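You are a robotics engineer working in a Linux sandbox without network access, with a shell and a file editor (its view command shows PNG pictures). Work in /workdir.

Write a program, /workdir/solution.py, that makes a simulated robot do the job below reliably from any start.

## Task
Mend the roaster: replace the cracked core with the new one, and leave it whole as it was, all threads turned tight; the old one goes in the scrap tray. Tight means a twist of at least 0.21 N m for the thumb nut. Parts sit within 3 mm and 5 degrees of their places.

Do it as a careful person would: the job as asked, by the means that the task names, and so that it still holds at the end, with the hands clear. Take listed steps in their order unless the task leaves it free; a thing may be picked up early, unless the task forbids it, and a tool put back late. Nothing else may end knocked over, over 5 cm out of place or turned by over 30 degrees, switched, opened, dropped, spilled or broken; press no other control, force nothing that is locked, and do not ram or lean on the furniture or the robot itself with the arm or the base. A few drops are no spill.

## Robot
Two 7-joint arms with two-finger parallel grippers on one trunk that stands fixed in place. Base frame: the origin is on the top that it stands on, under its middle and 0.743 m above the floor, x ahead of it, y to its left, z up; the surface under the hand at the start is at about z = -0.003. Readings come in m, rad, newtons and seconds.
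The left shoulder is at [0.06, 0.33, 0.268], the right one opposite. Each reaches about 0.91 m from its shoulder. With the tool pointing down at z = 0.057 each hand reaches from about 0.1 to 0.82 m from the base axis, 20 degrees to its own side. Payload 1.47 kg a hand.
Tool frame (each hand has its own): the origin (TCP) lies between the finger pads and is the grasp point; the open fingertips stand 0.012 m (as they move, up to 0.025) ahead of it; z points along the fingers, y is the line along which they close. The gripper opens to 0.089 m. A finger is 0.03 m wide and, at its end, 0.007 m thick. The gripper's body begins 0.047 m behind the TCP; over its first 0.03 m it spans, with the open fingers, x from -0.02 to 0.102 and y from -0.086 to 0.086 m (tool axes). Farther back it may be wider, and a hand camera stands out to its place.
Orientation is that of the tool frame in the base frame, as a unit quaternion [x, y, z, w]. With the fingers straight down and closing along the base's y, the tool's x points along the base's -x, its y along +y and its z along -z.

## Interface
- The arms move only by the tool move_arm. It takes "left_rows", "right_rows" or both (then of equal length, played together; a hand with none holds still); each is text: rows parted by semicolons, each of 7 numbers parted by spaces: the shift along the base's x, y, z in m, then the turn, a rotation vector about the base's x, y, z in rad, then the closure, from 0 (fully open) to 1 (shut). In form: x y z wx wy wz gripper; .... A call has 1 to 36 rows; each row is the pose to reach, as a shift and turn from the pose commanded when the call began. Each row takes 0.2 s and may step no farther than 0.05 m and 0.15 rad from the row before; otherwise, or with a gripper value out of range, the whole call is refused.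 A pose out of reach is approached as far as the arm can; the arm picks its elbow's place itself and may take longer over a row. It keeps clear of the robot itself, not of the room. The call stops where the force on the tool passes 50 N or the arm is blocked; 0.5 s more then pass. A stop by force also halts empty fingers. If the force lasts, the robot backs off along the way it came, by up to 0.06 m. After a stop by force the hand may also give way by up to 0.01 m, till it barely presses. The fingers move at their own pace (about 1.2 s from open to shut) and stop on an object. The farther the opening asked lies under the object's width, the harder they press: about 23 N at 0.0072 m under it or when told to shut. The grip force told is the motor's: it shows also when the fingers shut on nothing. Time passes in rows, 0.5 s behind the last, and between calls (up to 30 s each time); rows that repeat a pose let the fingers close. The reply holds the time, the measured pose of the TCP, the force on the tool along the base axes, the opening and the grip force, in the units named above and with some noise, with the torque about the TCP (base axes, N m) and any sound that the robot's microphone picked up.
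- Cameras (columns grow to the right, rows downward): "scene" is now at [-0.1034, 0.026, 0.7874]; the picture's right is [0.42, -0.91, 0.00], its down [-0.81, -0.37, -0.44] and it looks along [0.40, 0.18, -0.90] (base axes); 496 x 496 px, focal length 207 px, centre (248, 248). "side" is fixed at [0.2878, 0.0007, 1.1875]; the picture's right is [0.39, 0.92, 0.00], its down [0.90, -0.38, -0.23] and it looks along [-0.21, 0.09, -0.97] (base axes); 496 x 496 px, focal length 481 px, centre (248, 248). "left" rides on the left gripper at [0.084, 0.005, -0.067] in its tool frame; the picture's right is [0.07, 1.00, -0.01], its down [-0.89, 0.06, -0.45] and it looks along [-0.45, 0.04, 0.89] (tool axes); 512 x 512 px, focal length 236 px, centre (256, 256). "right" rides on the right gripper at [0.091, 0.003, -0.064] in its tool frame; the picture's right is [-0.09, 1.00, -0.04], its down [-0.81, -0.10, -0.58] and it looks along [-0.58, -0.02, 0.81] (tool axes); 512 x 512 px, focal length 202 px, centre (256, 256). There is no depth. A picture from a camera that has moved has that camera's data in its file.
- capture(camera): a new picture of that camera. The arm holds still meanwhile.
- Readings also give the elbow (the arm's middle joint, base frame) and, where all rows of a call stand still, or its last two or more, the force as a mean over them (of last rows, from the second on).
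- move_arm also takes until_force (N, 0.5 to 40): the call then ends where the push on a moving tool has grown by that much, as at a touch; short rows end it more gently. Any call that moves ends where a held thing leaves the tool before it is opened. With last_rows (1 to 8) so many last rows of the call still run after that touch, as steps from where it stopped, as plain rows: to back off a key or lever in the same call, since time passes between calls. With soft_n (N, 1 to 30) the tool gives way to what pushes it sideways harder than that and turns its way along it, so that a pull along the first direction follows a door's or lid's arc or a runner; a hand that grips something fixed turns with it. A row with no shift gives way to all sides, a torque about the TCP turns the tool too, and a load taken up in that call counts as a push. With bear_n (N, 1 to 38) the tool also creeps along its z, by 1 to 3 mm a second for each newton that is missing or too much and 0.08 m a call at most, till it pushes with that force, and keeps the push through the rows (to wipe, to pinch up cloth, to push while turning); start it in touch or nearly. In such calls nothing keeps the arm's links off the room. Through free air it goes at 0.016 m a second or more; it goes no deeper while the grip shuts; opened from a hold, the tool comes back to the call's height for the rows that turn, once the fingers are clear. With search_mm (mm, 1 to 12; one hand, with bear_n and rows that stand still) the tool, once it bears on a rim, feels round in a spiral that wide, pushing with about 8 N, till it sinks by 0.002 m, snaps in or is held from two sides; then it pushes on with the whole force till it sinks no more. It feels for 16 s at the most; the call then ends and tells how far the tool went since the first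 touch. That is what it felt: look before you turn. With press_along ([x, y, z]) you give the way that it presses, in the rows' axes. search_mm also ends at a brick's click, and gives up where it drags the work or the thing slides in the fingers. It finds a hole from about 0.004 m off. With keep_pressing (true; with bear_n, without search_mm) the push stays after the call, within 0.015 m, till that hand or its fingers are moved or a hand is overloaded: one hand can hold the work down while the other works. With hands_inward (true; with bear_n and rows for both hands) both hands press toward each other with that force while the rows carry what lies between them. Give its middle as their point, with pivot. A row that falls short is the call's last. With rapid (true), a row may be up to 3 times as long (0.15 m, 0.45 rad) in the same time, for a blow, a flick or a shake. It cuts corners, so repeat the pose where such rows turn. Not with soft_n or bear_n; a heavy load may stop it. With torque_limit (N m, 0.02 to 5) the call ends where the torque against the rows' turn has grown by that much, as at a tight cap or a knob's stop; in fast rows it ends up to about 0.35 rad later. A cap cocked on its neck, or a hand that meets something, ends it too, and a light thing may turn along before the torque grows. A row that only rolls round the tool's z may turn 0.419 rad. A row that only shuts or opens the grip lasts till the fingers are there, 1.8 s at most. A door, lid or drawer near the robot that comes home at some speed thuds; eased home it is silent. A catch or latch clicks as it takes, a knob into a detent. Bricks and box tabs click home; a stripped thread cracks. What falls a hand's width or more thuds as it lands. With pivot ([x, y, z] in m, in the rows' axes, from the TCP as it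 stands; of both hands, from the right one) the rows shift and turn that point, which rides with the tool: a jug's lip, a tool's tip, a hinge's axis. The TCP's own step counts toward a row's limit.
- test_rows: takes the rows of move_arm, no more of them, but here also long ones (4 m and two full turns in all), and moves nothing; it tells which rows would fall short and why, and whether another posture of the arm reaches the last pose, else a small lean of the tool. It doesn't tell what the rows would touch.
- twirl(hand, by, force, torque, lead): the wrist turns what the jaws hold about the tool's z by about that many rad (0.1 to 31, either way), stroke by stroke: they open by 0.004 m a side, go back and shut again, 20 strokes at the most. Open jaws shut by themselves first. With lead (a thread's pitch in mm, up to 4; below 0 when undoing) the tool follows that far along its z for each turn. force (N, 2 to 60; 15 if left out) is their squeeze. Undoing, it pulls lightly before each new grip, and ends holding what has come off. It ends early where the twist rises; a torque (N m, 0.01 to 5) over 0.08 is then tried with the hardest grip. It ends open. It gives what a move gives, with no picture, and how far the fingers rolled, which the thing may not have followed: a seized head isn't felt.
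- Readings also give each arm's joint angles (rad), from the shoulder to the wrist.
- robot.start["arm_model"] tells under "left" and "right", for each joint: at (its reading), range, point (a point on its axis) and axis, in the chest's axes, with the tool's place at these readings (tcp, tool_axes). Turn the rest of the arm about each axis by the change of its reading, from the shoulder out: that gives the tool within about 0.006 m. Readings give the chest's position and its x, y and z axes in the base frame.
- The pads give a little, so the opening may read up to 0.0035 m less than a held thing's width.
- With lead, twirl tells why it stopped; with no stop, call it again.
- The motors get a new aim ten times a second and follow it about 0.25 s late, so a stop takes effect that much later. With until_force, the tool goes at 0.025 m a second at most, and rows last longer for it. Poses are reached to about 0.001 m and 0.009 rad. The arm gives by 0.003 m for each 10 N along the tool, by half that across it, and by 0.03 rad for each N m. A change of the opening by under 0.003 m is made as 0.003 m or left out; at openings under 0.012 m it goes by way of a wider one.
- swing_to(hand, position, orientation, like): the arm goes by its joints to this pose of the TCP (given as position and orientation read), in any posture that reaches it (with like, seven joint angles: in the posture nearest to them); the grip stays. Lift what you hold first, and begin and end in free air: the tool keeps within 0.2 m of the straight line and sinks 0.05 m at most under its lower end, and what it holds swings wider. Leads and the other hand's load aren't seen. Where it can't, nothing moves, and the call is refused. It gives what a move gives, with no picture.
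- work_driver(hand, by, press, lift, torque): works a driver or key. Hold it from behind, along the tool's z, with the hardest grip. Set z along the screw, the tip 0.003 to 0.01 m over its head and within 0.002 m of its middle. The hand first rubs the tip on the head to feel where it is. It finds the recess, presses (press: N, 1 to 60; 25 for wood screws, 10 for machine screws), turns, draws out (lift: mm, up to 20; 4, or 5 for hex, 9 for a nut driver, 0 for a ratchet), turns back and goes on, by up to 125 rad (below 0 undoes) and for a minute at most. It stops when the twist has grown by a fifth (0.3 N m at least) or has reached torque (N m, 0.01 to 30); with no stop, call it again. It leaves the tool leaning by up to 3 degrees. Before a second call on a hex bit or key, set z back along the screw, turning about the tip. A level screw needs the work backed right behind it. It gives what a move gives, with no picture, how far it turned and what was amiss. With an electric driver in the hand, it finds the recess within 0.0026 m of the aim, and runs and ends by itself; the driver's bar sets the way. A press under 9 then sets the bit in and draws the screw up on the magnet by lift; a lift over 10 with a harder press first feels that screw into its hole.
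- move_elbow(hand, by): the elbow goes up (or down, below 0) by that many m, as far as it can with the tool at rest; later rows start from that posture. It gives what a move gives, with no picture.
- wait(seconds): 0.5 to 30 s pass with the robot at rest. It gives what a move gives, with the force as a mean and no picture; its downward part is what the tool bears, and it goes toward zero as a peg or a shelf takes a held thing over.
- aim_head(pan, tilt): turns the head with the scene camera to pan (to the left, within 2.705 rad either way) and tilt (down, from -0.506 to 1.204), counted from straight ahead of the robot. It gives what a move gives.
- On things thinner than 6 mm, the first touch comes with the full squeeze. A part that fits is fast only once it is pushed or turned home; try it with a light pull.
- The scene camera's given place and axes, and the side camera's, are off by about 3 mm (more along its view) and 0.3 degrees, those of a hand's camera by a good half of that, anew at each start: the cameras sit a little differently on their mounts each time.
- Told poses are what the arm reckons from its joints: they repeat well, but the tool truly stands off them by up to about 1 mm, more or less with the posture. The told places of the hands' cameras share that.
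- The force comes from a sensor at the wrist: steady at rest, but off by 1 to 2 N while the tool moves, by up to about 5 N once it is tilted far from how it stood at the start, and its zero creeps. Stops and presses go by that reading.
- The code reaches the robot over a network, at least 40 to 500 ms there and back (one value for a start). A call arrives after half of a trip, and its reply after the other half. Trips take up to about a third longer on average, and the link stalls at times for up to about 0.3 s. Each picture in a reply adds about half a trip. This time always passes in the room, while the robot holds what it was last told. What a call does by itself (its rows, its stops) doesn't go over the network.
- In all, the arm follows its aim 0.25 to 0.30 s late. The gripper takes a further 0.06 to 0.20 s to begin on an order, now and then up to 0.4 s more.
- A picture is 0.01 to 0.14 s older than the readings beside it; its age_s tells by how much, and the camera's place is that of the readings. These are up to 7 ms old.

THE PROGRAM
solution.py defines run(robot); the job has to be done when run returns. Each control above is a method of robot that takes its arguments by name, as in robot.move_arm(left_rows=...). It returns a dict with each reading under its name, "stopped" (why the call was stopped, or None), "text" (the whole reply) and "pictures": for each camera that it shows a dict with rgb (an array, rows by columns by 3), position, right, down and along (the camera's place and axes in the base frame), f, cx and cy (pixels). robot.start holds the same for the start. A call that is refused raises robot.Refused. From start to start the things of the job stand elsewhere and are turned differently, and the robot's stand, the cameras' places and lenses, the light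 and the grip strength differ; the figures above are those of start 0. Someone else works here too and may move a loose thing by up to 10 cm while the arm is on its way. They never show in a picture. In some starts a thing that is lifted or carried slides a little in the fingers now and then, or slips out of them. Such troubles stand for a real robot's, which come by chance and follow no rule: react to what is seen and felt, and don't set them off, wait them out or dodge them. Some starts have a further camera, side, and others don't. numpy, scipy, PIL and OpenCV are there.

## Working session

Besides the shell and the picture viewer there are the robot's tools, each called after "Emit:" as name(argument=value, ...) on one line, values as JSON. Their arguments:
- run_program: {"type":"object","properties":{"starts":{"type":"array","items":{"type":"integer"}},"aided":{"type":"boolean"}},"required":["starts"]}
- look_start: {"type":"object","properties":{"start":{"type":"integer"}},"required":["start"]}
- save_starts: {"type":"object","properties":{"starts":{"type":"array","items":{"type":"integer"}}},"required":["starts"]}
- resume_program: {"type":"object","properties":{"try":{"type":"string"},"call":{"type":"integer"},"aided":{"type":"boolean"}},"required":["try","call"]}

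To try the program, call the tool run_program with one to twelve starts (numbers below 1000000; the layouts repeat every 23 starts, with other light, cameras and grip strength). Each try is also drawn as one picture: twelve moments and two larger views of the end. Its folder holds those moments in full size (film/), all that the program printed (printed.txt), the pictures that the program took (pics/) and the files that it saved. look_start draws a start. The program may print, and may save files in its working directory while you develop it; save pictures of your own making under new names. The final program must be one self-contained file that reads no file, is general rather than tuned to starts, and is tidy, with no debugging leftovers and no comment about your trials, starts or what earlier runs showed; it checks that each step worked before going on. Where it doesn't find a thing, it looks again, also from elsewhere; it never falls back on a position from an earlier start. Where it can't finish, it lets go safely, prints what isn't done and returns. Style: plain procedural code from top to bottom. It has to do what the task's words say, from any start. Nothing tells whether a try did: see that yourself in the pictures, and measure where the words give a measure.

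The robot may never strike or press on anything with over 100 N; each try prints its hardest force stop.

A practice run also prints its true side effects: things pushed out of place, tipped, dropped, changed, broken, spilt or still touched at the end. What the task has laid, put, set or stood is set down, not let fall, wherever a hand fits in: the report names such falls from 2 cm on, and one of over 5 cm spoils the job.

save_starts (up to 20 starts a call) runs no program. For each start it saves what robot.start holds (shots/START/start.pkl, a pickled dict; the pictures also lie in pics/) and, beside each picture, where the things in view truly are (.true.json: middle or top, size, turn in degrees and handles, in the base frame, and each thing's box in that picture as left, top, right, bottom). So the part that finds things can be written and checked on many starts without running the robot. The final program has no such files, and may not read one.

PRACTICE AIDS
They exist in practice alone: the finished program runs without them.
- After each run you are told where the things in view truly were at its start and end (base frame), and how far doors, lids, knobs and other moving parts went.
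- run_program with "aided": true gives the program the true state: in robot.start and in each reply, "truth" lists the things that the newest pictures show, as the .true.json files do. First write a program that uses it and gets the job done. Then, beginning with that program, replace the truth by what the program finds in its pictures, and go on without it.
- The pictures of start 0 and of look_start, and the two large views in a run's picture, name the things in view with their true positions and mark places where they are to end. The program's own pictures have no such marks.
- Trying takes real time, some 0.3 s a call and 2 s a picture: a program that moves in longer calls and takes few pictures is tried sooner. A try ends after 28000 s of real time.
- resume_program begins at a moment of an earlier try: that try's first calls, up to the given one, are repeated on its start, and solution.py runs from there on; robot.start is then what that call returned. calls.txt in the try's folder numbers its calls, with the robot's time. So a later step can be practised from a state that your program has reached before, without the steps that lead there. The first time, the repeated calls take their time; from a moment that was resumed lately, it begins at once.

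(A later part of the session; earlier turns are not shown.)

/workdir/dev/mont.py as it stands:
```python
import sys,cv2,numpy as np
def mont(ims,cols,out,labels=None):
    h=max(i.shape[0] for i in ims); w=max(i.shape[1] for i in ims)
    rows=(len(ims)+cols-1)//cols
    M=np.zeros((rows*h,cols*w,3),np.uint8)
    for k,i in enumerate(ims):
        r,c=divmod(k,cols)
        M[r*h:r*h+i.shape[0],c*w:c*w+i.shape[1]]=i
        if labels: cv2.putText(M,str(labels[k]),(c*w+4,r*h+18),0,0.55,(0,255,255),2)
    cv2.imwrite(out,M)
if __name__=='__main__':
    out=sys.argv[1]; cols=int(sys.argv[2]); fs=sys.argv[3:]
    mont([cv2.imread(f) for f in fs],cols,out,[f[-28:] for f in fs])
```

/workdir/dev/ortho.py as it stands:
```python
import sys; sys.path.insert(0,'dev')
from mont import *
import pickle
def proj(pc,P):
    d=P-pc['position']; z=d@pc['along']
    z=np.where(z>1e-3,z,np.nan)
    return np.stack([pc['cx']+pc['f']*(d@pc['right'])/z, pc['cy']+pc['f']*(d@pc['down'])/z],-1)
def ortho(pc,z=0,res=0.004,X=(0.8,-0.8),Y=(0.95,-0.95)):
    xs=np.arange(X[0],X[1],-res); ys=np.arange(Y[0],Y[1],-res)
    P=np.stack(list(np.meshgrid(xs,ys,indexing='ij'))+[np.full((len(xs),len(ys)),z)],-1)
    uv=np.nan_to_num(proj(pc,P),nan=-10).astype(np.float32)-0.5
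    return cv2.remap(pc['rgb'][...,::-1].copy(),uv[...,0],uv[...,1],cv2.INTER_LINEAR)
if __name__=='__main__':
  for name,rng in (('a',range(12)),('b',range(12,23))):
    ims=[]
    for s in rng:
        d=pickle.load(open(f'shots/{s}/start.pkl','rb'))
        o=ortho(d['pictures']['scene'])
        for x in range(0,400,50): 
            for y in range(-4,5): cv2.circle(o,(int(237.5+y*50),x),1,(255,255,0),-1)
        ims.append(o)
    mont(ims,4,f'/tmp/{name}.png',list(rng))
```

View /workdir/runs/004_start2/film.png

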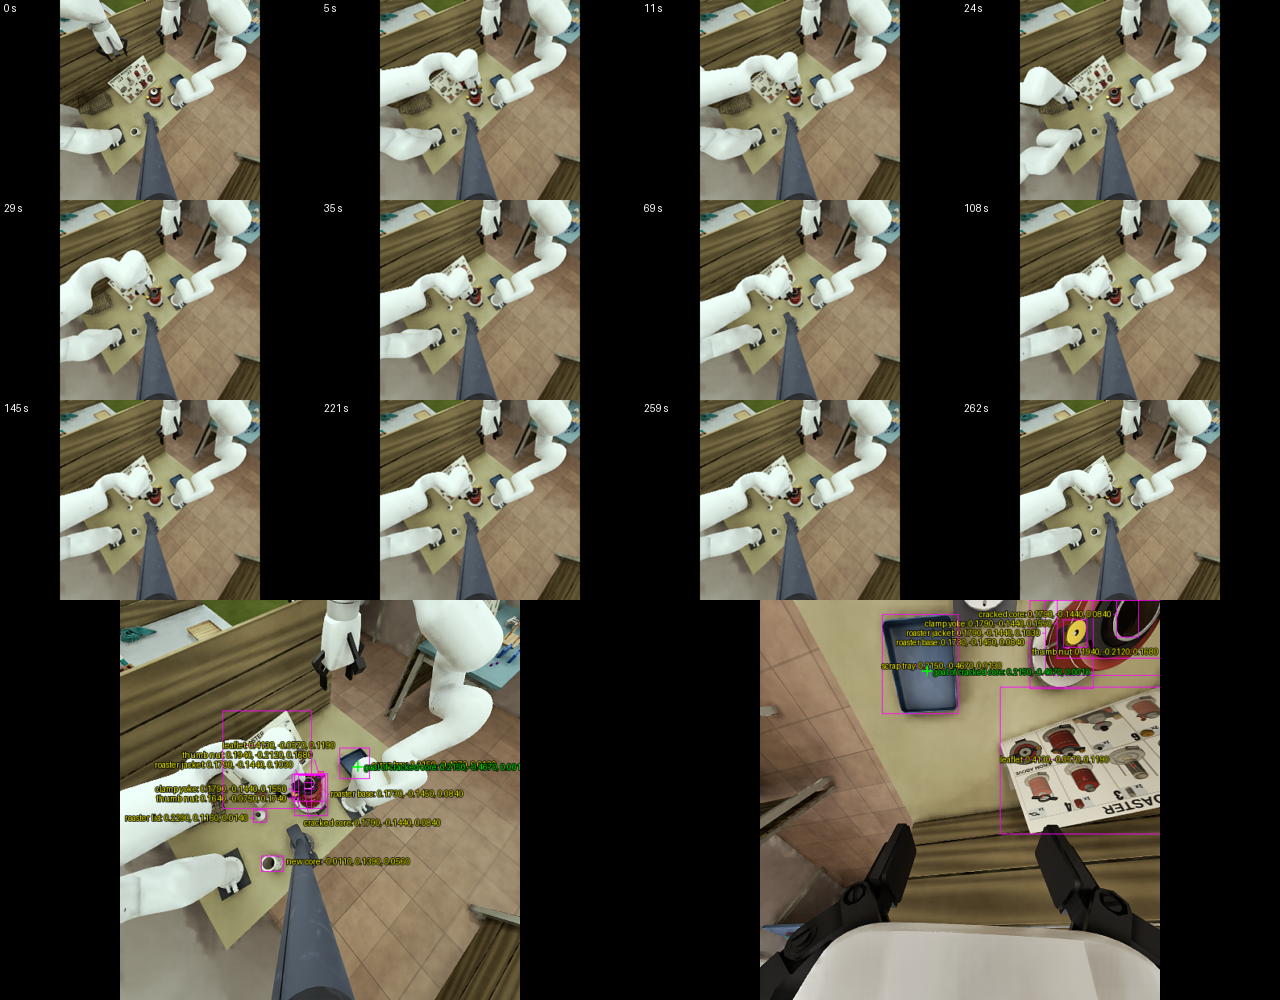

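```bash
cd /workdir; ls -la --time-style=full-iso runs/004_start2 | awk '{print $7,$9}' | sort | sed -n '2,40p'; cat > /tmp/t.py <<'E'
import pickle,numpy as np
from scipy.spatial.transform import Rotation as Rot
np.set_printoptions(precision=4,suppress=True)
for s in (0,5):
  d=pickle.load(open(f'shots/{s}/start.pkl','rb'))
  for h in ('left','right'):
    m=d['arm_model'][h]
    R=np.eye(3);t=np.zeros(3)
    for i in range(7):
        a=np.array(m['axis'][i]);p=np.array(m['point'][i])
        print(h,i,R@p+t,R@a)
        Q=Rot.from_rotvec(-a*m['at'][i]).as_matrix()
        t=t+R@(p-Q@p);R=R@Q
    print(R@m['tcp']+t, (R@np.array(m['tool_axes']).T).T.tolist().__repr__()[:0], np.round(R@np.array(m['tool_axes']).T,3).tolist())
E
python3 /tmp/t.py
```

```text
00:00:00.000000000 calls.txt
00:00:00.000000000 film.png
09:23:57.247528609 ..
09:23:57.254307707 solution.py
09:24:01.464944419 lid_pre.pkl
09:24:05.866543907 lid_grip.pkl
09:24:11.544426758 lid_up.pkl
09:24:22.431805465 lid_down.pkl
09:24:27.445981862 nut_pre.pkl
09:24:32.121963886 nut_grip.pkl
09:25:34.090548620 nut_tw0.pkl
09:26:36.510604516 nut_tw1.pkl
09:27:36.885555109 nut_tw2.pkl
09:28:33.831757700 nut_tw3.pkl
09:29:30.055649265 nut_tw4.pkl
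09:30:27.348763874 nut_tw5.pkl
09:30:29.504309466 pics
09:30:29.514086653 nut_up.pkl
09:30:29.514086653 printed.txt
09:30:44.019545766 film
09:30:44.031545766 .
left 0 [0.06 0.33 0.  ] [ 0.  0. -1.]
left 1 [0.06 0.33 0.  ] [0.0001 1.     0.    ]
left 2 [0.06  0.33  0.293] [-0.0001  0.     -1.    ]
left 3 [0.1126 0.33   0.293 ] [-0.      1.0001 -0.    ]
left 4 [0.0351 0.33   0.6355] [-0.0001  0.     -1.    ]
left 5 [0.0351 0.33   0.6355] [-0.  1. -0.]
left 6 [-0.0409  0.33    0.7325] [ 0.0001 -0.     -1.    ]
[-0.0409  0.3301  0.8823]  [[-1.0, 0.0, -0.0], [-0.0, -1.0, 0.0], [-0.0, 0.0, 1.0]]
right 0 [ 0.06 -0.33  0.  ] [0. 0. 1.]
right 1 [ 0.06 -0.33  0.  ] [0. 1. 0.]
right 2 [ 0.06  -0.33   0.293] [-0. -0.  1.]
right 3 [ 0.1125 -0.3299  0.293 ] [-0.0001  1.     -0.0001]
right 4 [ 0.035  -0.33    0.6355] [-0.0001  0.0001  1.    ]
right 5 [ 0.035  -0.33    0.6355] [-0.0002  1.     -0.0001]
right 6 [-0.041  -0.33    0.7325] [-0.0001  0.0001  1.    ]
[-0.0409 -0.33    0.8822]  [[-1.0, 0.0, -0.0], [-0.0, -1.0, 0.0], [-0.0, 0.0, 1.0]]
left 0 [0.06 0.33 0.  ] [ 0.  0. -1.]
left 1 [0.06 0.33 0.  ] [-0.0001  1.      0.    ]
left 2 [0.06  0.33  0.293] [ 0.  0. -1.]
left 3 [0.1125 0.33   0.293 ] [-0.0001  1.     -0.    ]
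left 4 [0.035  0.33   0.6354] [ 0.0001 -0.     -1.0001]
left 5 [0.035  0.33   0.6354] [-0.0002  1.      0.    ]
left 6 [-0.041   0.33    0.7324] [ 0.0001  0.     -1.    ]
[-0.041   0.33    0.8822]  [[-1.0, 0.0, -0.0], [-0.0, -1.0, -0.0], [-0.0, -0.0, 1.0]]
right 0 [ 0.06 -0.33  0.  ] [0. 0. 1.]
right 1 [ 0.06 -0.33  0.  ] [-0.  1.  0.]
right 2 [ 0.06   -0.33    0.2931] [-0.0001 -0.      1.    ]
right 3 [ 0.1125 -0.33    0.293 ] [-0.  1.  0.]
right 4 [ 0.035  -0.33    0.6356] [-0.0001 -0.      1.    ]
right 5 [ 0.035  -0.33    0.6356] [-0.  1.  0.]
right 6 [-0.041  -0.3299  0.7326] [ 0.     -0.0001  1.    ]
[-0.0411 -0.3299  0.8824]  [[-1.0, 0.0, 0.0], [-0.0, -1.0, -0.0], [0.0, -0.0, 1.0]]
```

```bash
cd /workdir; cat > dev/carve.py <<'E'
import sys; sys.path.insert(0,'dev')
from ortho import *
from scipy.spatial.transform import Rotation as Rot
PT=np.array([[0,0,0],[0,0,0],[0,0,.293],[.0525,0,.293],[-.025,0,.6355],[-.025,0,.6355],[-.101,0,.7325]])
def fk(h,q):
    sg=-1 if h=='left' else 1
    R=np.eye(3); t=np.array([.06,-sg*.33,.268]); out=[(R,t)]
    for i in range(7):
        Q=Rot.from_rotvec(np.array([0,0,sg] if i%2==0 else [0,1,0])*q[i]).as_matrix()
        t=t+R@(PT[i]-Q@PT[i]); R=R@Q; out.append((R,t))
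    return out
if __name__=='__main__':
  views=[]
  for s in range(26):
    d=pickle.load(open(f'shots/{s}/start.pkl','rb'))
    F={h:fk(h,d[h+'_joint angles']) for h in ('left','right')}
    for cam in ('scene','side'):
        pc=d['pictures'][cam]; im=pc['rgb'][...,::-1].copy()
        m=np.full(im.shape[:2],cv2.GC_BGD,np.uint8)
        def ball(P,r,v):
            z=(P-pc['position'])@pc['along']
            if z<0.05: return
            ds=np.random.RandomState(0).randn(60,3); ds/=np.linalg.norm(ds,axis=1)[:,None]
            uv=proj(pc,P+r*ds); uv=uv[~np.isnan(uv[:,0])]
            cv2.fillConvexPoly(m,cv2.convexHull(np.clip(uv,-3000,3000).astype(np.int32)),v)
        for r,v in ((0.17,cv2.GC_PR_BGD),(0.05,cv2.GC_PR_FGD),(0.025,cv2.GC_FGD)):
          for h in F:
            for k,p in ((0,[0,0,-.2]),(0,[0,0,-.12]),(1,[0,0,0]),(2,[0,0,.18]),(3,[0,0,.22]),(3,[.0525,0,.293]),(4,[-.025,0,.46]),(5,[-.025,0,.5]),(6,[-.025,0,.6355]),(6,[-.101,0,.66])):
                ball(F[h][k][0]@p+F[h][k][1],r,v)
        cv2.grabCut(im,m,None,np.zeros((1,65)),np.zeros((1,65)),3,cv2.GC_INIT_WITH_MASK)
        fg=(m==1)|(m==3)
        views.append((pc,fg,F))
  res=0.006; ims=[]; V={}
  for k,(z0,z1) in enumerate([(-.28,-.05),(-.16,.1),(-.1,.24),(.15,.39),(.21,.5),(.42,.72),(.54,.76),(.7,.9)]):
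    g=np.stack(np.meshgrid(np.arange(-.18,.18,res),np.arange(-.18,.18,res),np.arange(z0,z1,res),indexing='ij'),-1)
    num=np.zeros(g.shape[:3]);den=np.zeros(g.shape[:3])
    for pc,fg,F in views:
        for h in F:
            uv=np.nan_to_num(proj(pc,g@F[h][k][0].T+F[h][k][1]),nan=-5).astype(int)
            ok=(uv>=0).all(-1)&(uv<496).all(-1); uv=np.clip(uv,0,495)
            num+=ok&fg[uv[...,1],uv[...,0]]; den+=ok
    fr=num/np.maximum(den,5); V[k]=(g,fr)
  pickle.dump(V,open('/tmp/vox.pkl','wb'))
E
time python3 dev/carve.py; cat > /tmp/t.py <<'E'
import pickle,numpy as np,cv2,sys
sys.path.insert(0,'dev')
from mont import *
V=pickle.load(open('/tmp/vox.pkl','rb')); ims=[];lab=[]
for ax in (1,0):
  for k in V:
    g,fr=V[k]
    a=fr.max(ax).T[::-1]
    im=cv2.applyColorMap((np.clip((a-0.7)/0.3,0,1)*255).astype(np.uint8),cv2.COLORMAP_VIRIDIS)
    im=cv2.resize(im,None,fx=4,fy=4,interpolation=0)
    zt=g[0,0,-1,2]
    for x in np.arange(-.15,.16,.05):
        for z in np.arange(-.3,1,.05): cv2.circle(im,(int((x+.18)/.0015+2),int((zt-z)/.0015+2)),2 if abs(x)<.01 else 1,(0,0,255),-1)
    ims.append(im);lab.append('%d %s top%.2f'%(k,'yx'[ax],zt))
mont(ims,8,'/tmp/a.png',lab)
E
python3 /tmp/t.py
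```

```text
real	0m23.496s
user	0m24.540s
sys	0m0.416s
```

View /tmp/a.png

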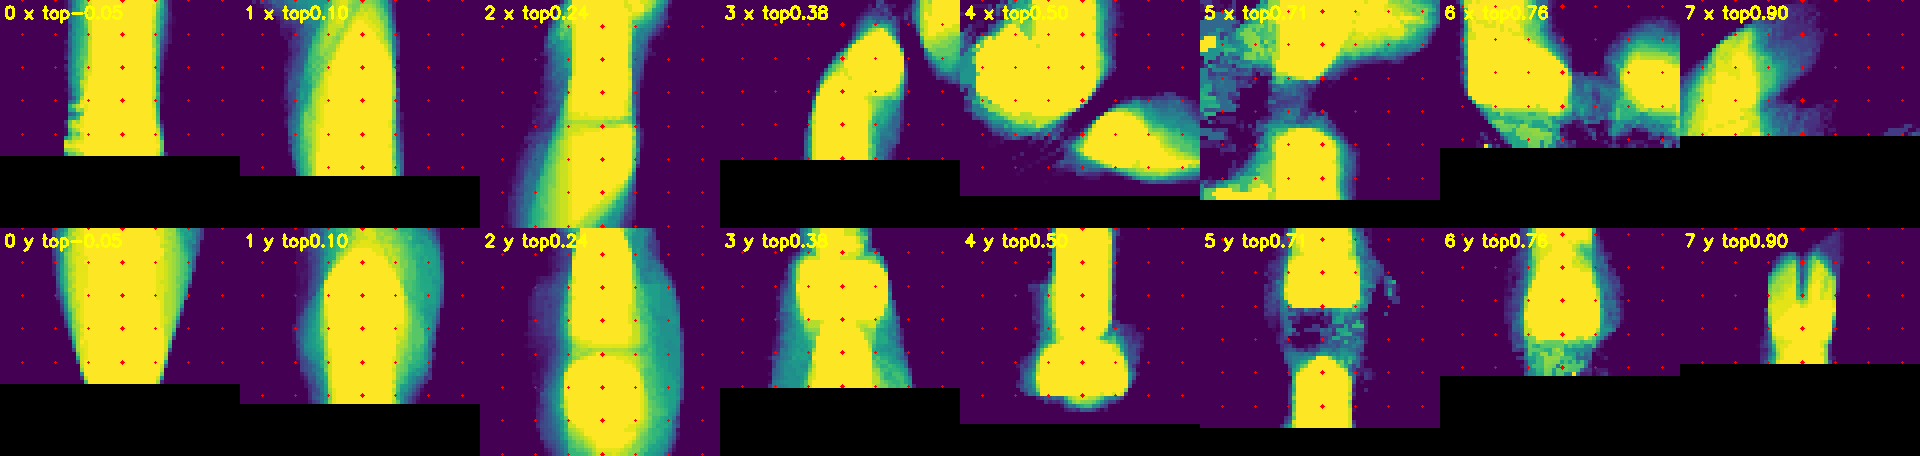

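```bash
cd /workdir; sed -i "s|proj(pc,g@F\[h\]|proj(pc,(g*[1,-1 if h=='left' else 1,1])@F[h]|" dev/carve.py; python3 dev/carve.py; sed -i 's/fx=4,fy=4/fx=8,fy=8/; s/\.0015+2/.00075+4/g; s/mont(ims,8/mont(ims,4/' /tmp/t.py; python3 /tmp/t.py
```

```text
(no output)
```

View /tmp/a.png

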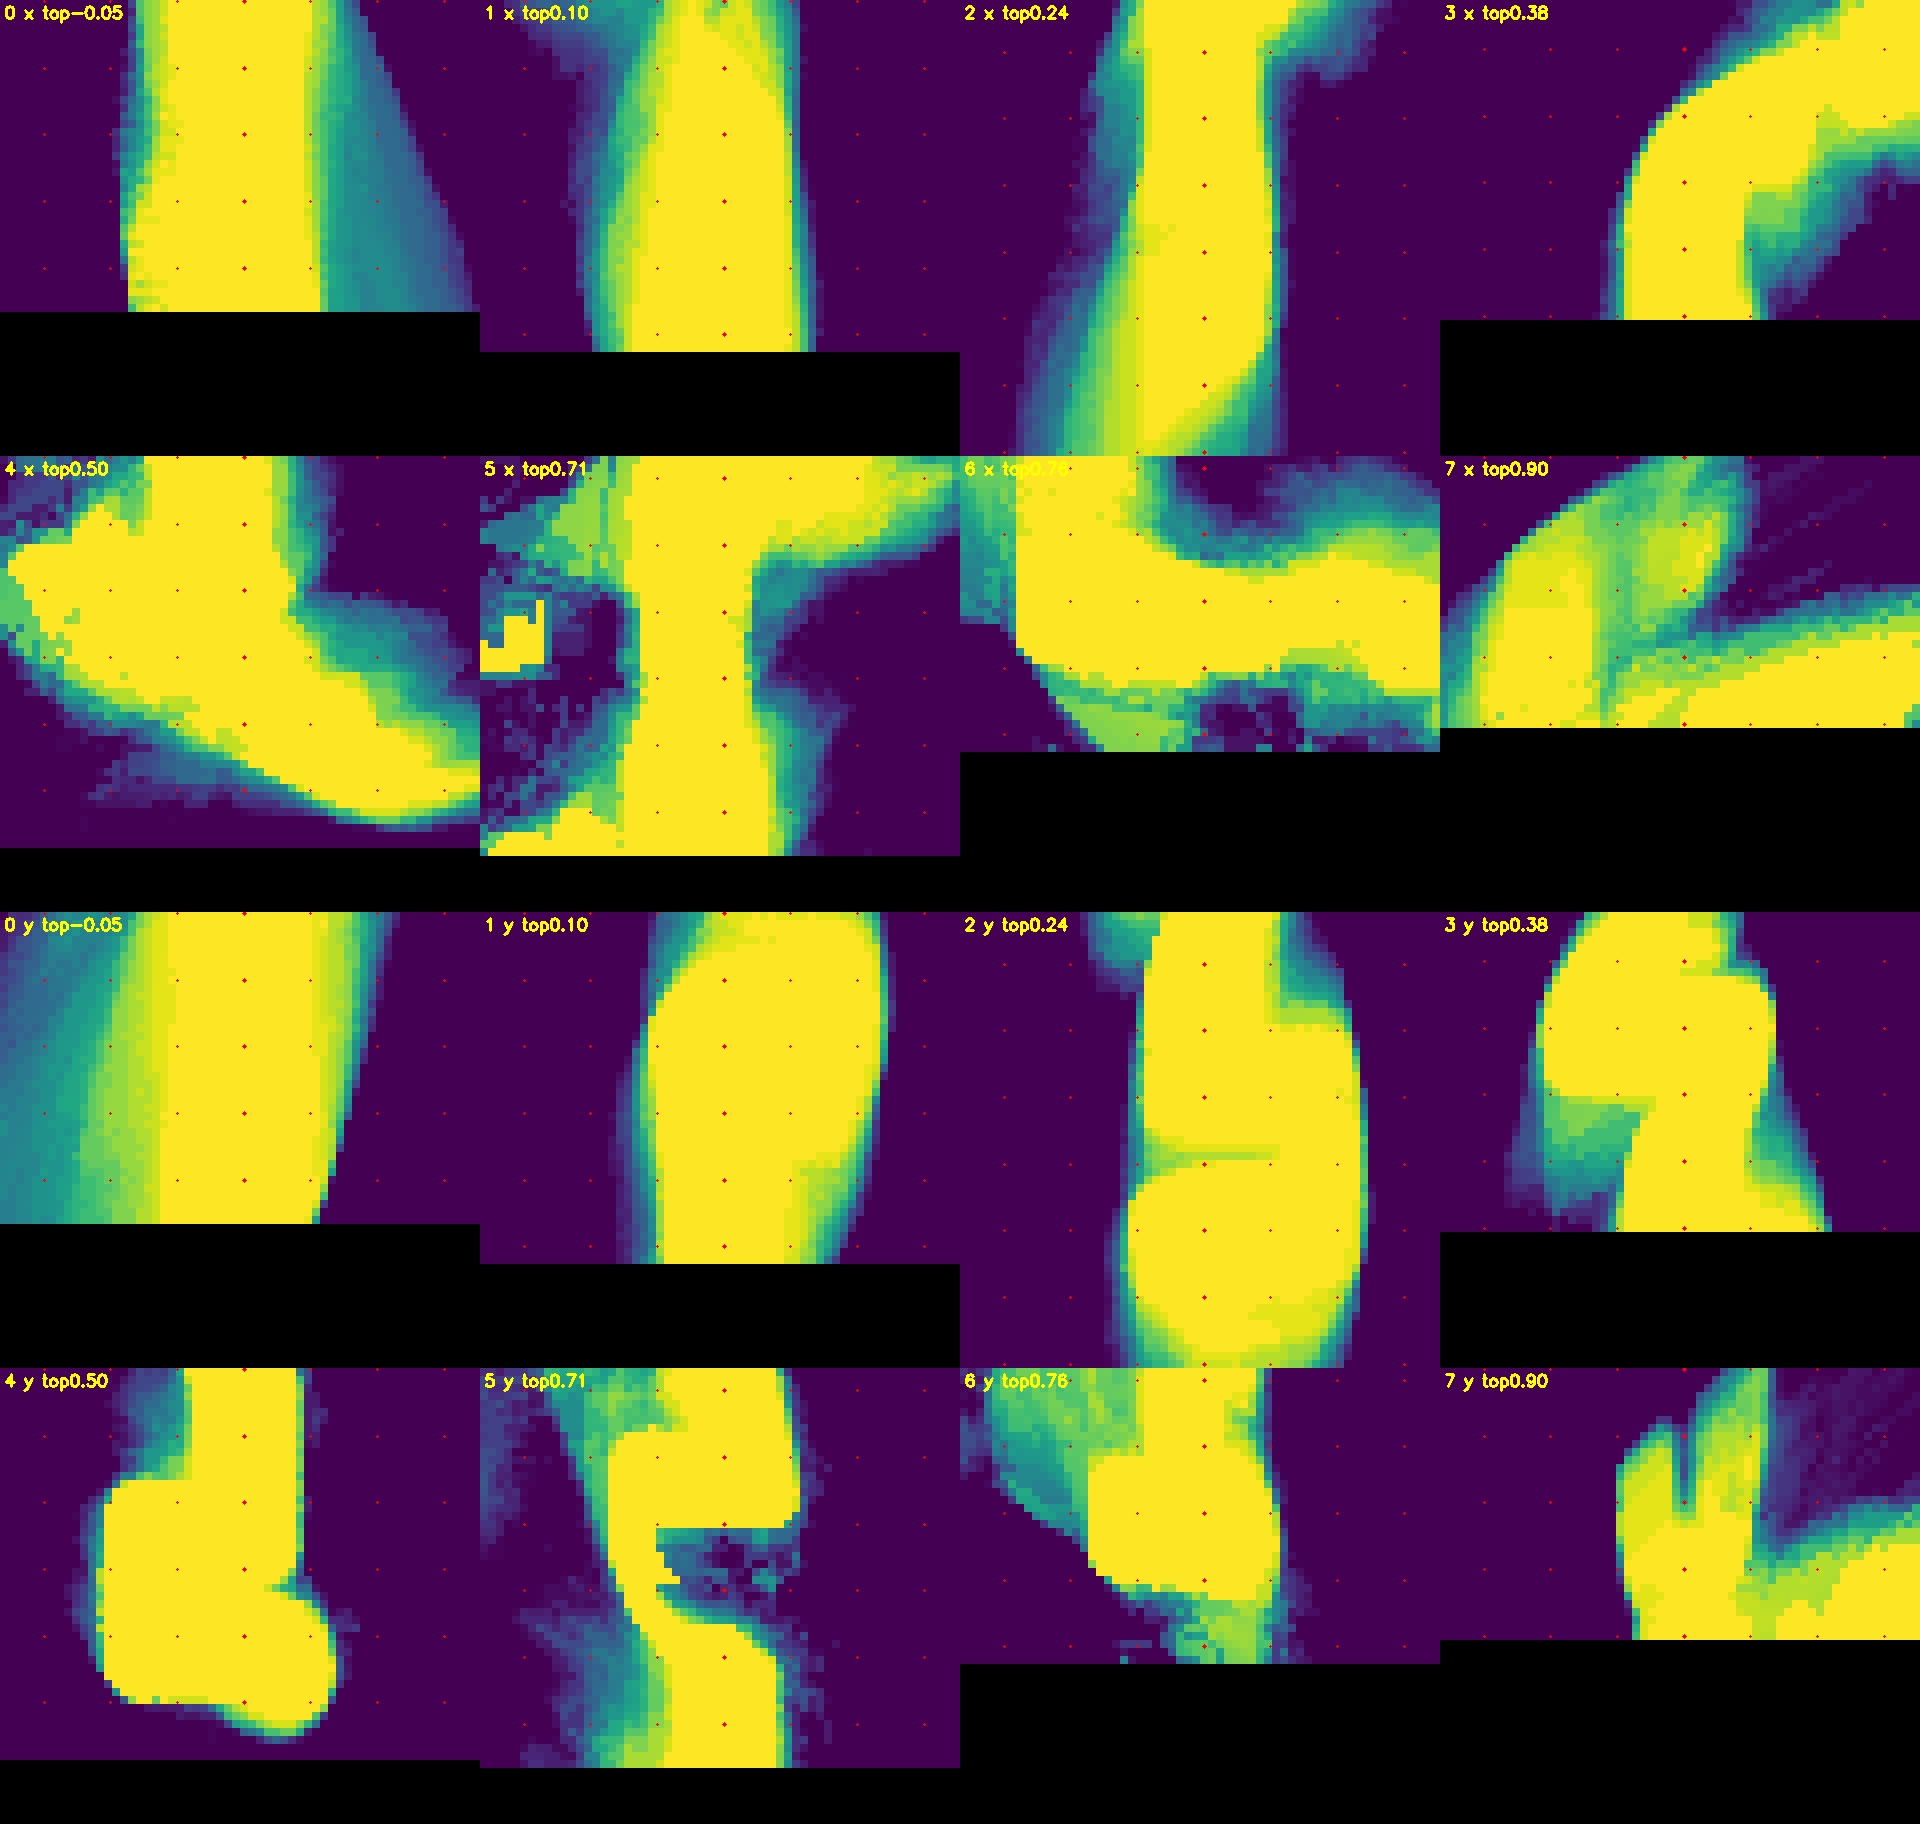

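```bash
cd /workdir; cat > /tmp/t.py <<'E'
import sys; sys.path.insert(0,'dev')
from ortho import *
res=0.005
g=np.stack(np.meshgrid(np.arange(-.25,.15,res),np.arange(-.15,.15,res),np.arange(0,.9,res),indexing='ij'),-1)
num=np.zeros(g.shape[:3]);den=num.copy()
import json,glob
pcs=[]
for s in range(26):
    d=pickle.load(open(f'shots/{s}/start.pkl','rb'))
    if s<8: print(d['pictures']['scene']['position'],d['pictures']['side']['position'])
    pcs.append(d['pictures']['side'])
for f in glob.glob('runs/003_start2/*.pkl'): pcs.append(pickle.load(open(f,'rb'))['pictures']['left'])
for pc in pcs:
    im=pc['rgb'].astype(float); fg=(im.max(-1)<115)&(im[...,2]>0.85*im[...,0]); wh=(im.min(-1)>120)&(im[...,2]>0.8*im[...,0])
    uv=np.nan_to_num(proj(pc,g),nan=-5).astype(int)
    ok=(uv>=0).all(-1)&(uv<496).all(-1); uv=np.clip(uv,0,495); ok&=~wh[uv[...,1],uv[...,0]]
    num+=ok&fg[uv[...,1],uv[...,0]]; den+=ok
fr=num/np.maximum(den,4); ims=[]
for ax in (1,0):
    a=fr.max(ax).T[::-1]
    im=cv2.resize(cv2.applyColorMap((np.clip((a-0.6)/0.4,0,1)*255).astype(np.uint8),cv2.COLORMAP_VIRIDIS),None,fx=5,fy=5,interpolation=0)
    for x in np.arange(-.25,.16,.05):
        for z in np.arange(0,1,.05): cv2.circle(im,(int((x+(.25 if ax else .15))*1000+2),int((.895-z)*1000+2)),2 if abs(x)<.01 else 1,(0,0,255),-1)
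    ims.append(im)
a=cv2.imread('shots/2/pics/000_side.png')[290:450,0:200]; b=cv2.imread('shots/4/pics/000_side.png')[250:450,160:360]
ims.append(np.vstack([cv2.resize(x,None,fx=2.4,fy=2.4,interpolation=cv2.INTER_CUBIC) for x in (a,b)]))
mont(ims,3,'/tmp/a.png')
E
python3 /tmp/t.py
```

```text
[-0.1034  0.026   0.7874] [2.8780e-01 7.0000e-04 1.1875e+00]
[-0.1112  0.018   0.7794] [ 0.5332 -0.1027  1.457 ]
[-0.112  -0.0286  0.7821] [-0.16   -0.2865  1.0551]
[-0.1123 -0.0273  0.7815] [ 0.4068 -0.1133  1.0912]
[-0.1084 -0.0215  0.7822] [-0.2498  0.1635  1.4035]
[-0.1061 -0.0224  0.7841] [-0.083   0.0406  1.0617]
[-0.1078  0.0215  0.7826] [0.1032 0.1381 1.4785]
[-0.1022 -0.0236  0.7875] [ 0.0103 -0.2957  1.1493]
```

View /tmp/a.png

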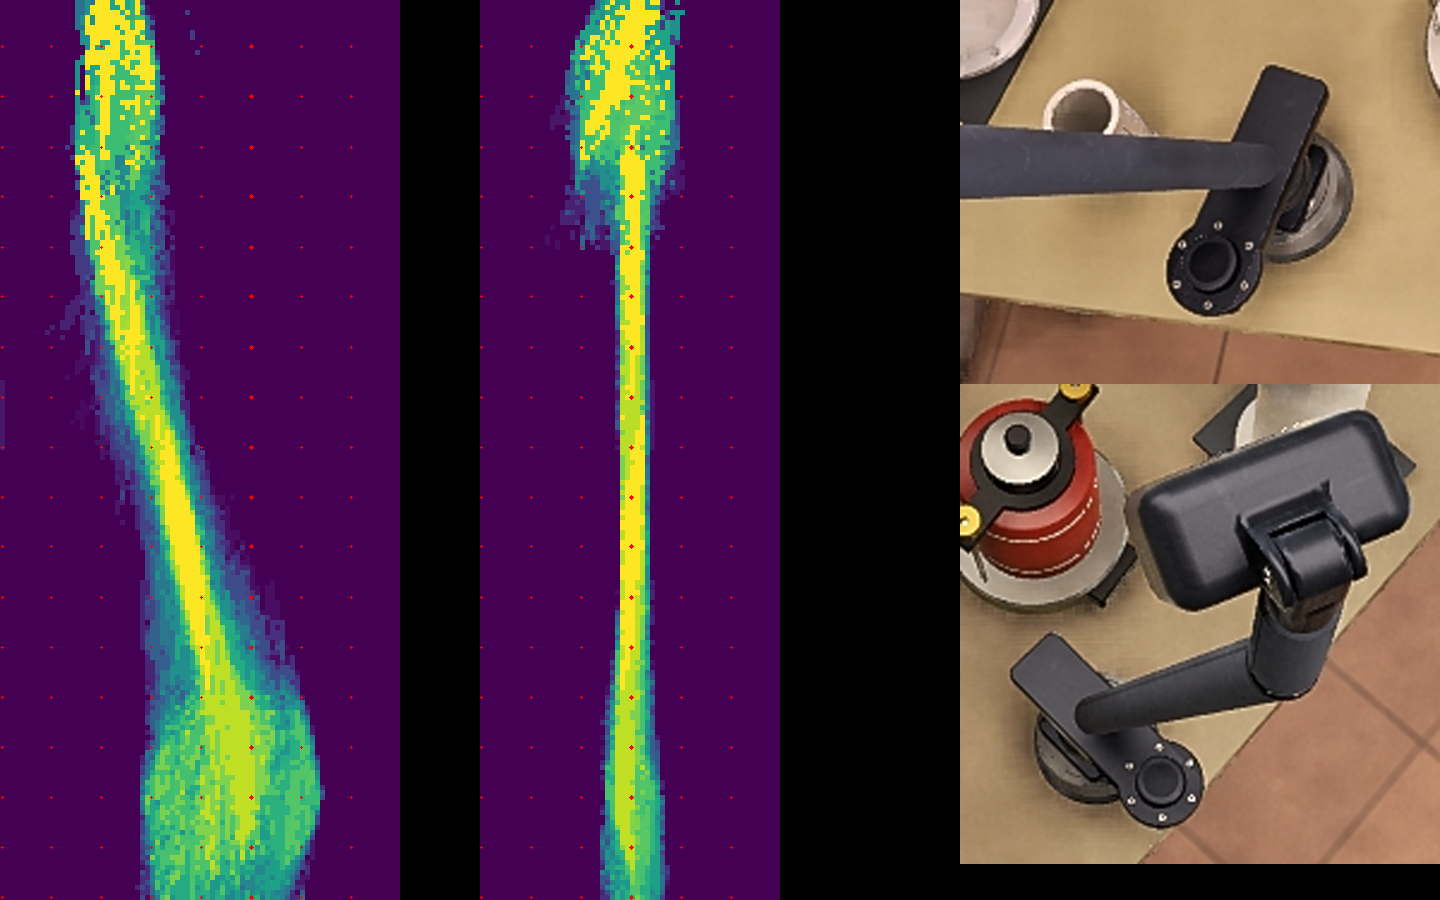

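```bash
cd /workdir; mkdir -p src; cat > dev/kin.py <<'E'
import numpy as np
from scipy.spatial.transform import Rotation as Rot
SIDE = {"left": 1.0, "right": -1.0}
SHOULDER = {h: np.array([0.06, 0.33 * s, 0.268]) for h, s in SIDE.items()}
JOINT_STEPS = np.array([[0, 0, 0], [0, 0, 0], [0, 0, 0.293], [0.0525, 0, 0], [-0.0775, 0, 0.3425], [0, 0, 0], [-0.076, 0, 0.097]])
LOW = np.array([-3.054, -2.024, -3.054, -0.052, -3.054, -1.658, -3.054])
HIGH = np.array([3.054, 2.059, 3.054, 3.159, 3.054, 3.106, 3.054])
def chain(hand, q):
    q = np.atleast_2d(q)
    axes = np.empty((len(q), 9, 3, 3)); origins = np.empty((len(q), 9, 3))
    axes[:, 0] = np.eye(3); origins[:, 0] = SHOULDER[hand]
    for i in range(7):
        origins[:, i + 1] = origins[:, i] + axes[:, i] @ JOINT_STEPS[i]
        a, b, angle = (2, 0, q[:, i]) if i % 2 else (0, 1, -SIDE[hand] * q[:, i])
        c, s = np.cos(angle)[:, None], np.sin(angle)[:, None]
        axes[:, i + 1] = axes[:, i]
        axes[:, i + 1, :, a] = c * axes[:, i, :, a] + s * axes[:, i, :, b]
        axes[:, i + 1, :, b] = c * axes[:, i, :, b] - s * axes[:, i, :, a]
    axes[:, 8] = axes[:, 7] * [-1, -1, 1]
    origins[:, 8] = origins[:, 7] + 0.1498 * axes[:, 7, :, 2]
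    return axes, origins
def jac(hand, axes, origins):
    spin = -SIDE[hand] * axes[:, 1:8, :, 2]
    spin[:, 1::2] = axes[:, 2:8:2, :, 1]
    return np.concatenate([np.cross(spin, origins[:, 8:] - origins[:, 1:8]), spin], 2).transpose(0, 2, 1)
def settle(hand, q, p, R, n=3, W=np.ones(7), damp=1e-4):
    q = np.atleast_2d(q).astype(float).copy()
    for _ in range(n):
        axes, origins = chain(hand, q)
        e = np.c_[p - origins[:, 8], Rot.from_matrix(R @ axes[:, 8].transpose(0, 2, 1)).as_rotvec()]
        J = jac(hand, axes, origins); Jt = (J * W).transpose(0, 2, 1)
        dq = (Jt @ np.linalg.solve(J @ Jt + damp * np.eye(6), e[..., None]))[..., 0]
        q = np.clip(q + dq / np.maximum(1, np.abs(dq).max(1, keepdims=True) / 0.5), LOW, HIGH)
    return q, np.linalg.norm(e, axis=1)
E
cat > /tmp/t.py <<'E'
import sys; sys.path.insert(0,'dev')
from kin import *
import re
np.set_printoptions(precision=3,suppress=True,linewidth=200)
for run in ('003','004'):
  Q=[np.array(eval(m)) for m in re.findall(r' q (\[.*?\])',open(f'runs/{run}_start2/printed.txt').read())]
  for a,b in zip(Q[:16],Q[1:17]):
    A,O=chain('left',[a,b]); q=a
    w=Rot.from_matrix(A[1,8]@A[0,8].T).as_rotvec()
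    for t in np.linspace(0,1,20)[1:]:
        q,_=settle('left',q,O[0,8]+t*(O[1,8]-O[0,8]),Rot.from_rotvec(w*t).as_matrix()@A[0,8])
    print(O[1,8],b-a,'err',b-q[0])
E
python3 /tmp/t.py
```

```text
[ 0.398 -0.136  0.308] [ 0.07   0.599  0.104 -0.671 -0.164  0.157  0.17 ] err [-0.013  0.001  0.016 -0.    -0.005  0.001  0.003]
[ 0.249 -0.144  0.331] [-0.023 -0.177  0.133  0.132  0.343  0.066 -0.28 ] err [-0.013  0.001  0.014 -0.    -0.002  0.     0.001]
[ 0.238 -0.144  0.249] [ 0.     0.004  0.011  0.229 -0.005 -0.23   0.023] err [-0.006  0.     0.006 -0.    -0.001  0.     0.001]
[ 0.179 -0.144  0.25 ] [ 0.049 -0.068  0.052  0.075  0.03  -0.018  0.094] err [-0.003  0.     0.003 -0.    -0.     0.     0.   ]
[ 0.18  -0.044  0.3  ] [ 1.595 -0.611 -1.433  0.194 -0.41   0.234 -1.265] err [ 1.099 -0.261 -0.869 -0.023 -0.424  0.108 -0.002]
[ 0.179 -0.014  0.2  ] [-0.424 -0.475 -0.089  0.748 -0.616 -0.799  0.195] err [ 0.031 -0.036 -0.025 -0.006 -0.046  0.037  0.031]
[ 0.179 -0.015  0.203] [-0.025 -0.028 -0.024  0.027 -0.07  -0.051  0.016] err [ 0.009 -0.012 -0.007 -0.002 -0.014  0.013  0.009]
[ 0.18  -0.145  0.249] [-0.007  0.021  0.009  0.21  -0.011 -0.231  0.008] err [-0.008  0.     0.009 -0.    -0.001  0.     0.   ]
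[ 0.179 -0.144  0.218] [ 0.     0.024  0.002  0.061 -0.01  -0.08   0.009] err [-0.002  0.     0.002 -0.    -0.     0.     0.   ]
[ 0.179 -0.145  0.22 ] [ 0.    -0.001  0.    -0.002  0.     0.     0.   ] err [ 0. -0. -0.  0.  0. -0. -0.]
[ 0.18  -0.144  0.235] [-0.003 -0.014  0.001 -0.028  0.007  0.042 -0.005] err [-0.001  0.     0.001 -0.    -0.     0.     0.   ]
[ 0.178 -0.144  0.283] [-0.005 -0.025  0.006 -0.113  0.012  0.138 -0.009] err [-0.005  0.     0.005 -0.    -0.     0.     0.   ]
[0.228 0.132 0.28 ] [-0.197 -0.817 -0.304  0.693  0.082  0.117 -0.55 ] err [-0.072 -0.003  0.052 -0.001  0.037  0.002 -0.041]
[0.231 0.148 0.222] [-0.004 -0.024 -0.026  0.178 -0.014 -0.145 -0.028] err [ 0.006  0.    -0.005  0.    -0.004 -0.     0.004]
[0.23  0.148 0.203] [ 0.005  0.01   0.002  0.05   0.    -0.061  0.002] err [ 0.003  0.    -0.003  0.    -0.002 -0.     0.002]
[0.23  0.148 0.203] [ 0.     0.    -0.002  0.     0.     0.     0.   ] err [ 0.001  0.    -0.001  0.    -0.    -0.     0.   ]
[0.231 0.148 0.249] [-0.106 -0.017  0.078 -0.131  0.049  0.153 -0.061] err [-0.104 -0.008  0.08  -0.001  0.059  0.005 -0.063]
[0.234 0.171 0.261] [-0.07  -0.049 -0.012 -0.013 -0.01   0.072 -0.084] err [-0.052 -0.004  0.038 -0.001  0.028  0.003 -0.032]
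[ 0.164 -0.074  0.279] [-0.002  0.59   0.546 -0.51   0.083 -0.155  0.754] err [ 0.014  0.003 -0.012  0.    -0.004 -0.001  0.004]
[ 0.165 -0.074  0.21 ] [ 0.005  0.065  0.034  0.153 -0.022 -0.208  0.028] err [ 0.007  0.001 -0.006  0.    -0.002 -0.     0.002]
[ 0.164 -0.075  0.189] [ 0.     0.034  0.014  0.037 -0.02  -0.066  0.016] err [ 0.002  0.    -0.002  0.    -0.001 -0.     0.   ]
[ 0.164 -0.075  0.187] [ 0.     0.002  0.     0.002  0.    -0.004  0.002] err [ 0.  0. -0.  0. -0. -0.  0.]
[ 0.163 -0.075  0.189] [-0.359 -0.091  0.335 -0.014  0.13   0.035  3.023] err [ 0.067  0.034 -0.057  0.002 -0.042 -0.01   0.033]
```

```bash
cd /workdir; cat >> dev/kin.py <<'E'
LINK_BALLS = np.array([
 [0,0,0,-.24,.064],[0,0,0,-.18,.055],[0,0,0,-.12,.052],[0,-.06,0,-.235,.03],
 [1,0,0,-.06,.053],[1,0,0,0,.055],
 [2,0,.04,0,.053],[2,0,.072,0,.053],[2,0,.075,.06,.05],[2,0,.07,.115,.05],[2,0,.03,.115,.05],[2,0,0,.105,.048],[2,0,0,.16,.047],
 [3,0,0,-.085,.047],[3,.01,.01,-.04,.048],[3,.0525,.025,0,.05],[3,.0525,-.02,0,.048],
 [4,0,-.063,0,.05],[4,-.038,-.063,.042,.048],[4,-.0775,-.063,.085,.048],[4,-.0775,0,.09,.046],[4,-.0775,0,.145,.044],
 [5,0,0,-.145,.044],[5,0,-.015,-.10,.044],[5,0,-.05,-.05,.04],[5,0,-.05,0,.044],
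 [6,0,.015,0,.046],[6,-.04,.01,.012,.044],[6,-.076,0,.02,.043],[6,-.076,0,.065,.041]])
def tip(gap): return np.sqrt(0.055**2-(gap/2-0.0089)**2)-0.030
def hand_balls(gap):
    y,z=gap/2,tip(gap)
    half=np.array([[.008,y+.004,z-.008,.008],[-.008,y+.004,z-.008,.008],[0,y+.004,z-.03,.016],[0,y+.022,z-.06,.018],[0,y/2+.043,-.07,.022],[0,.024,-.088,.034]])
    return np.vstack([half,half*[1,-1,1,1],[[0,0,-.128,.044],[.088,0,-.075,.02],[.065,0,-.095,.016],[.04,0,-.11,.016]]])
def balls(hand,q,gap):
    A,O=chain(hand,q); hb=hand_balls(gap)
    B=np.vstack([LINK_BALLS*[1,1,-SIDE[hand],1,1],np.c_[np.full(len(hb),8),hb]]); L=B[:,0].astype(int)
    return O[:,L]+np.einsum('nkij,kj->nki',A[:,L],B[:,1:4]),B[:,4]
E
cat > /tmp/t.py <<'E'
import sys; sys.path.insert(0,'dev')
from kin import *
from ortho import *
ims=[]
for s,cam in ((2,'side'),(4,'side'),(21,'side'),(2,'scene'),(6,'side'),(3,'side')):
    d=pickle.load(open(f'shots/{s}/start.pkl','rb')); pc=d['pictures'][cam]; im=cv2.resize(pc['rgb'][...,::-1],None,fx=1.35,fy=1.35)
    for h in SIDE:
        C,r=balls(h,d[h+'_joint angles'],0.0887)
        for c,rr in zip(C[0],r):
            v=c-pc['position']; v/=np.linalg.norm(v); a=np.cross(v,[1,0,0]); a/=np.linalg.norm(a); b=np.cross(v,a); t=np.linspace(0,6.3,30)[:,None]
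            uv=proj(pc,c+rr*(a*np.cos(t)+b*np.sin(t)))
            if np.isfinite(uv).all(): cv2.polylines(im,[(uv*1.35).astype(np.int32)],True,(0,160,0))
    ims.append(im)
mont(ims,3,'/tmp/a.png')
n=np.array([-np.sin(0.17),np.cos(0.17),0])
for q in ([1.97, -1.058, -1.031, 2.889, -1.129, 0.555, -2.845],[0.737, -0.777, 0.096, 2.531, 0.068, 1.386, -2.36],[0.733, -0.801, 0.07, 2.709, 0.054, 1.241, -2.388],[0.562, -0.857, 0.136, 2.615, 0.093, 1.405, -2.531]):
    C,r=balls('left',q,0.05); k=np.argmax(C[0]@n+r); print(k,C[0,k]+n*r[k],(C[0]@n+r)[k])
d=pickle.load(open(f'shots/2/start.pkl','rb'))
a=ortho(d['pictures']['scene'],-0.004,0.002,(1,-0.6),(0.9,-0.9)); b=ortho(d['pictures']['scene'],-0.743,0.002,(1,-0.6),(0.9,-0.9))
mont([a,b],2,'/tmp/b.png')
E
python3 /tmp/t.py
```

```text
17 [0.22726499 0.59665925 0.38817163] 0.5496090416342116
17 [-0.03103812  0.53211962  0.51778946] 0.5297000971008899
17 [-0.03585334  0.53758663  0.51269424] 0.535902947902851
17 [-0.07285054  0.52296538  0.50560328] 0.5277517339550042
```

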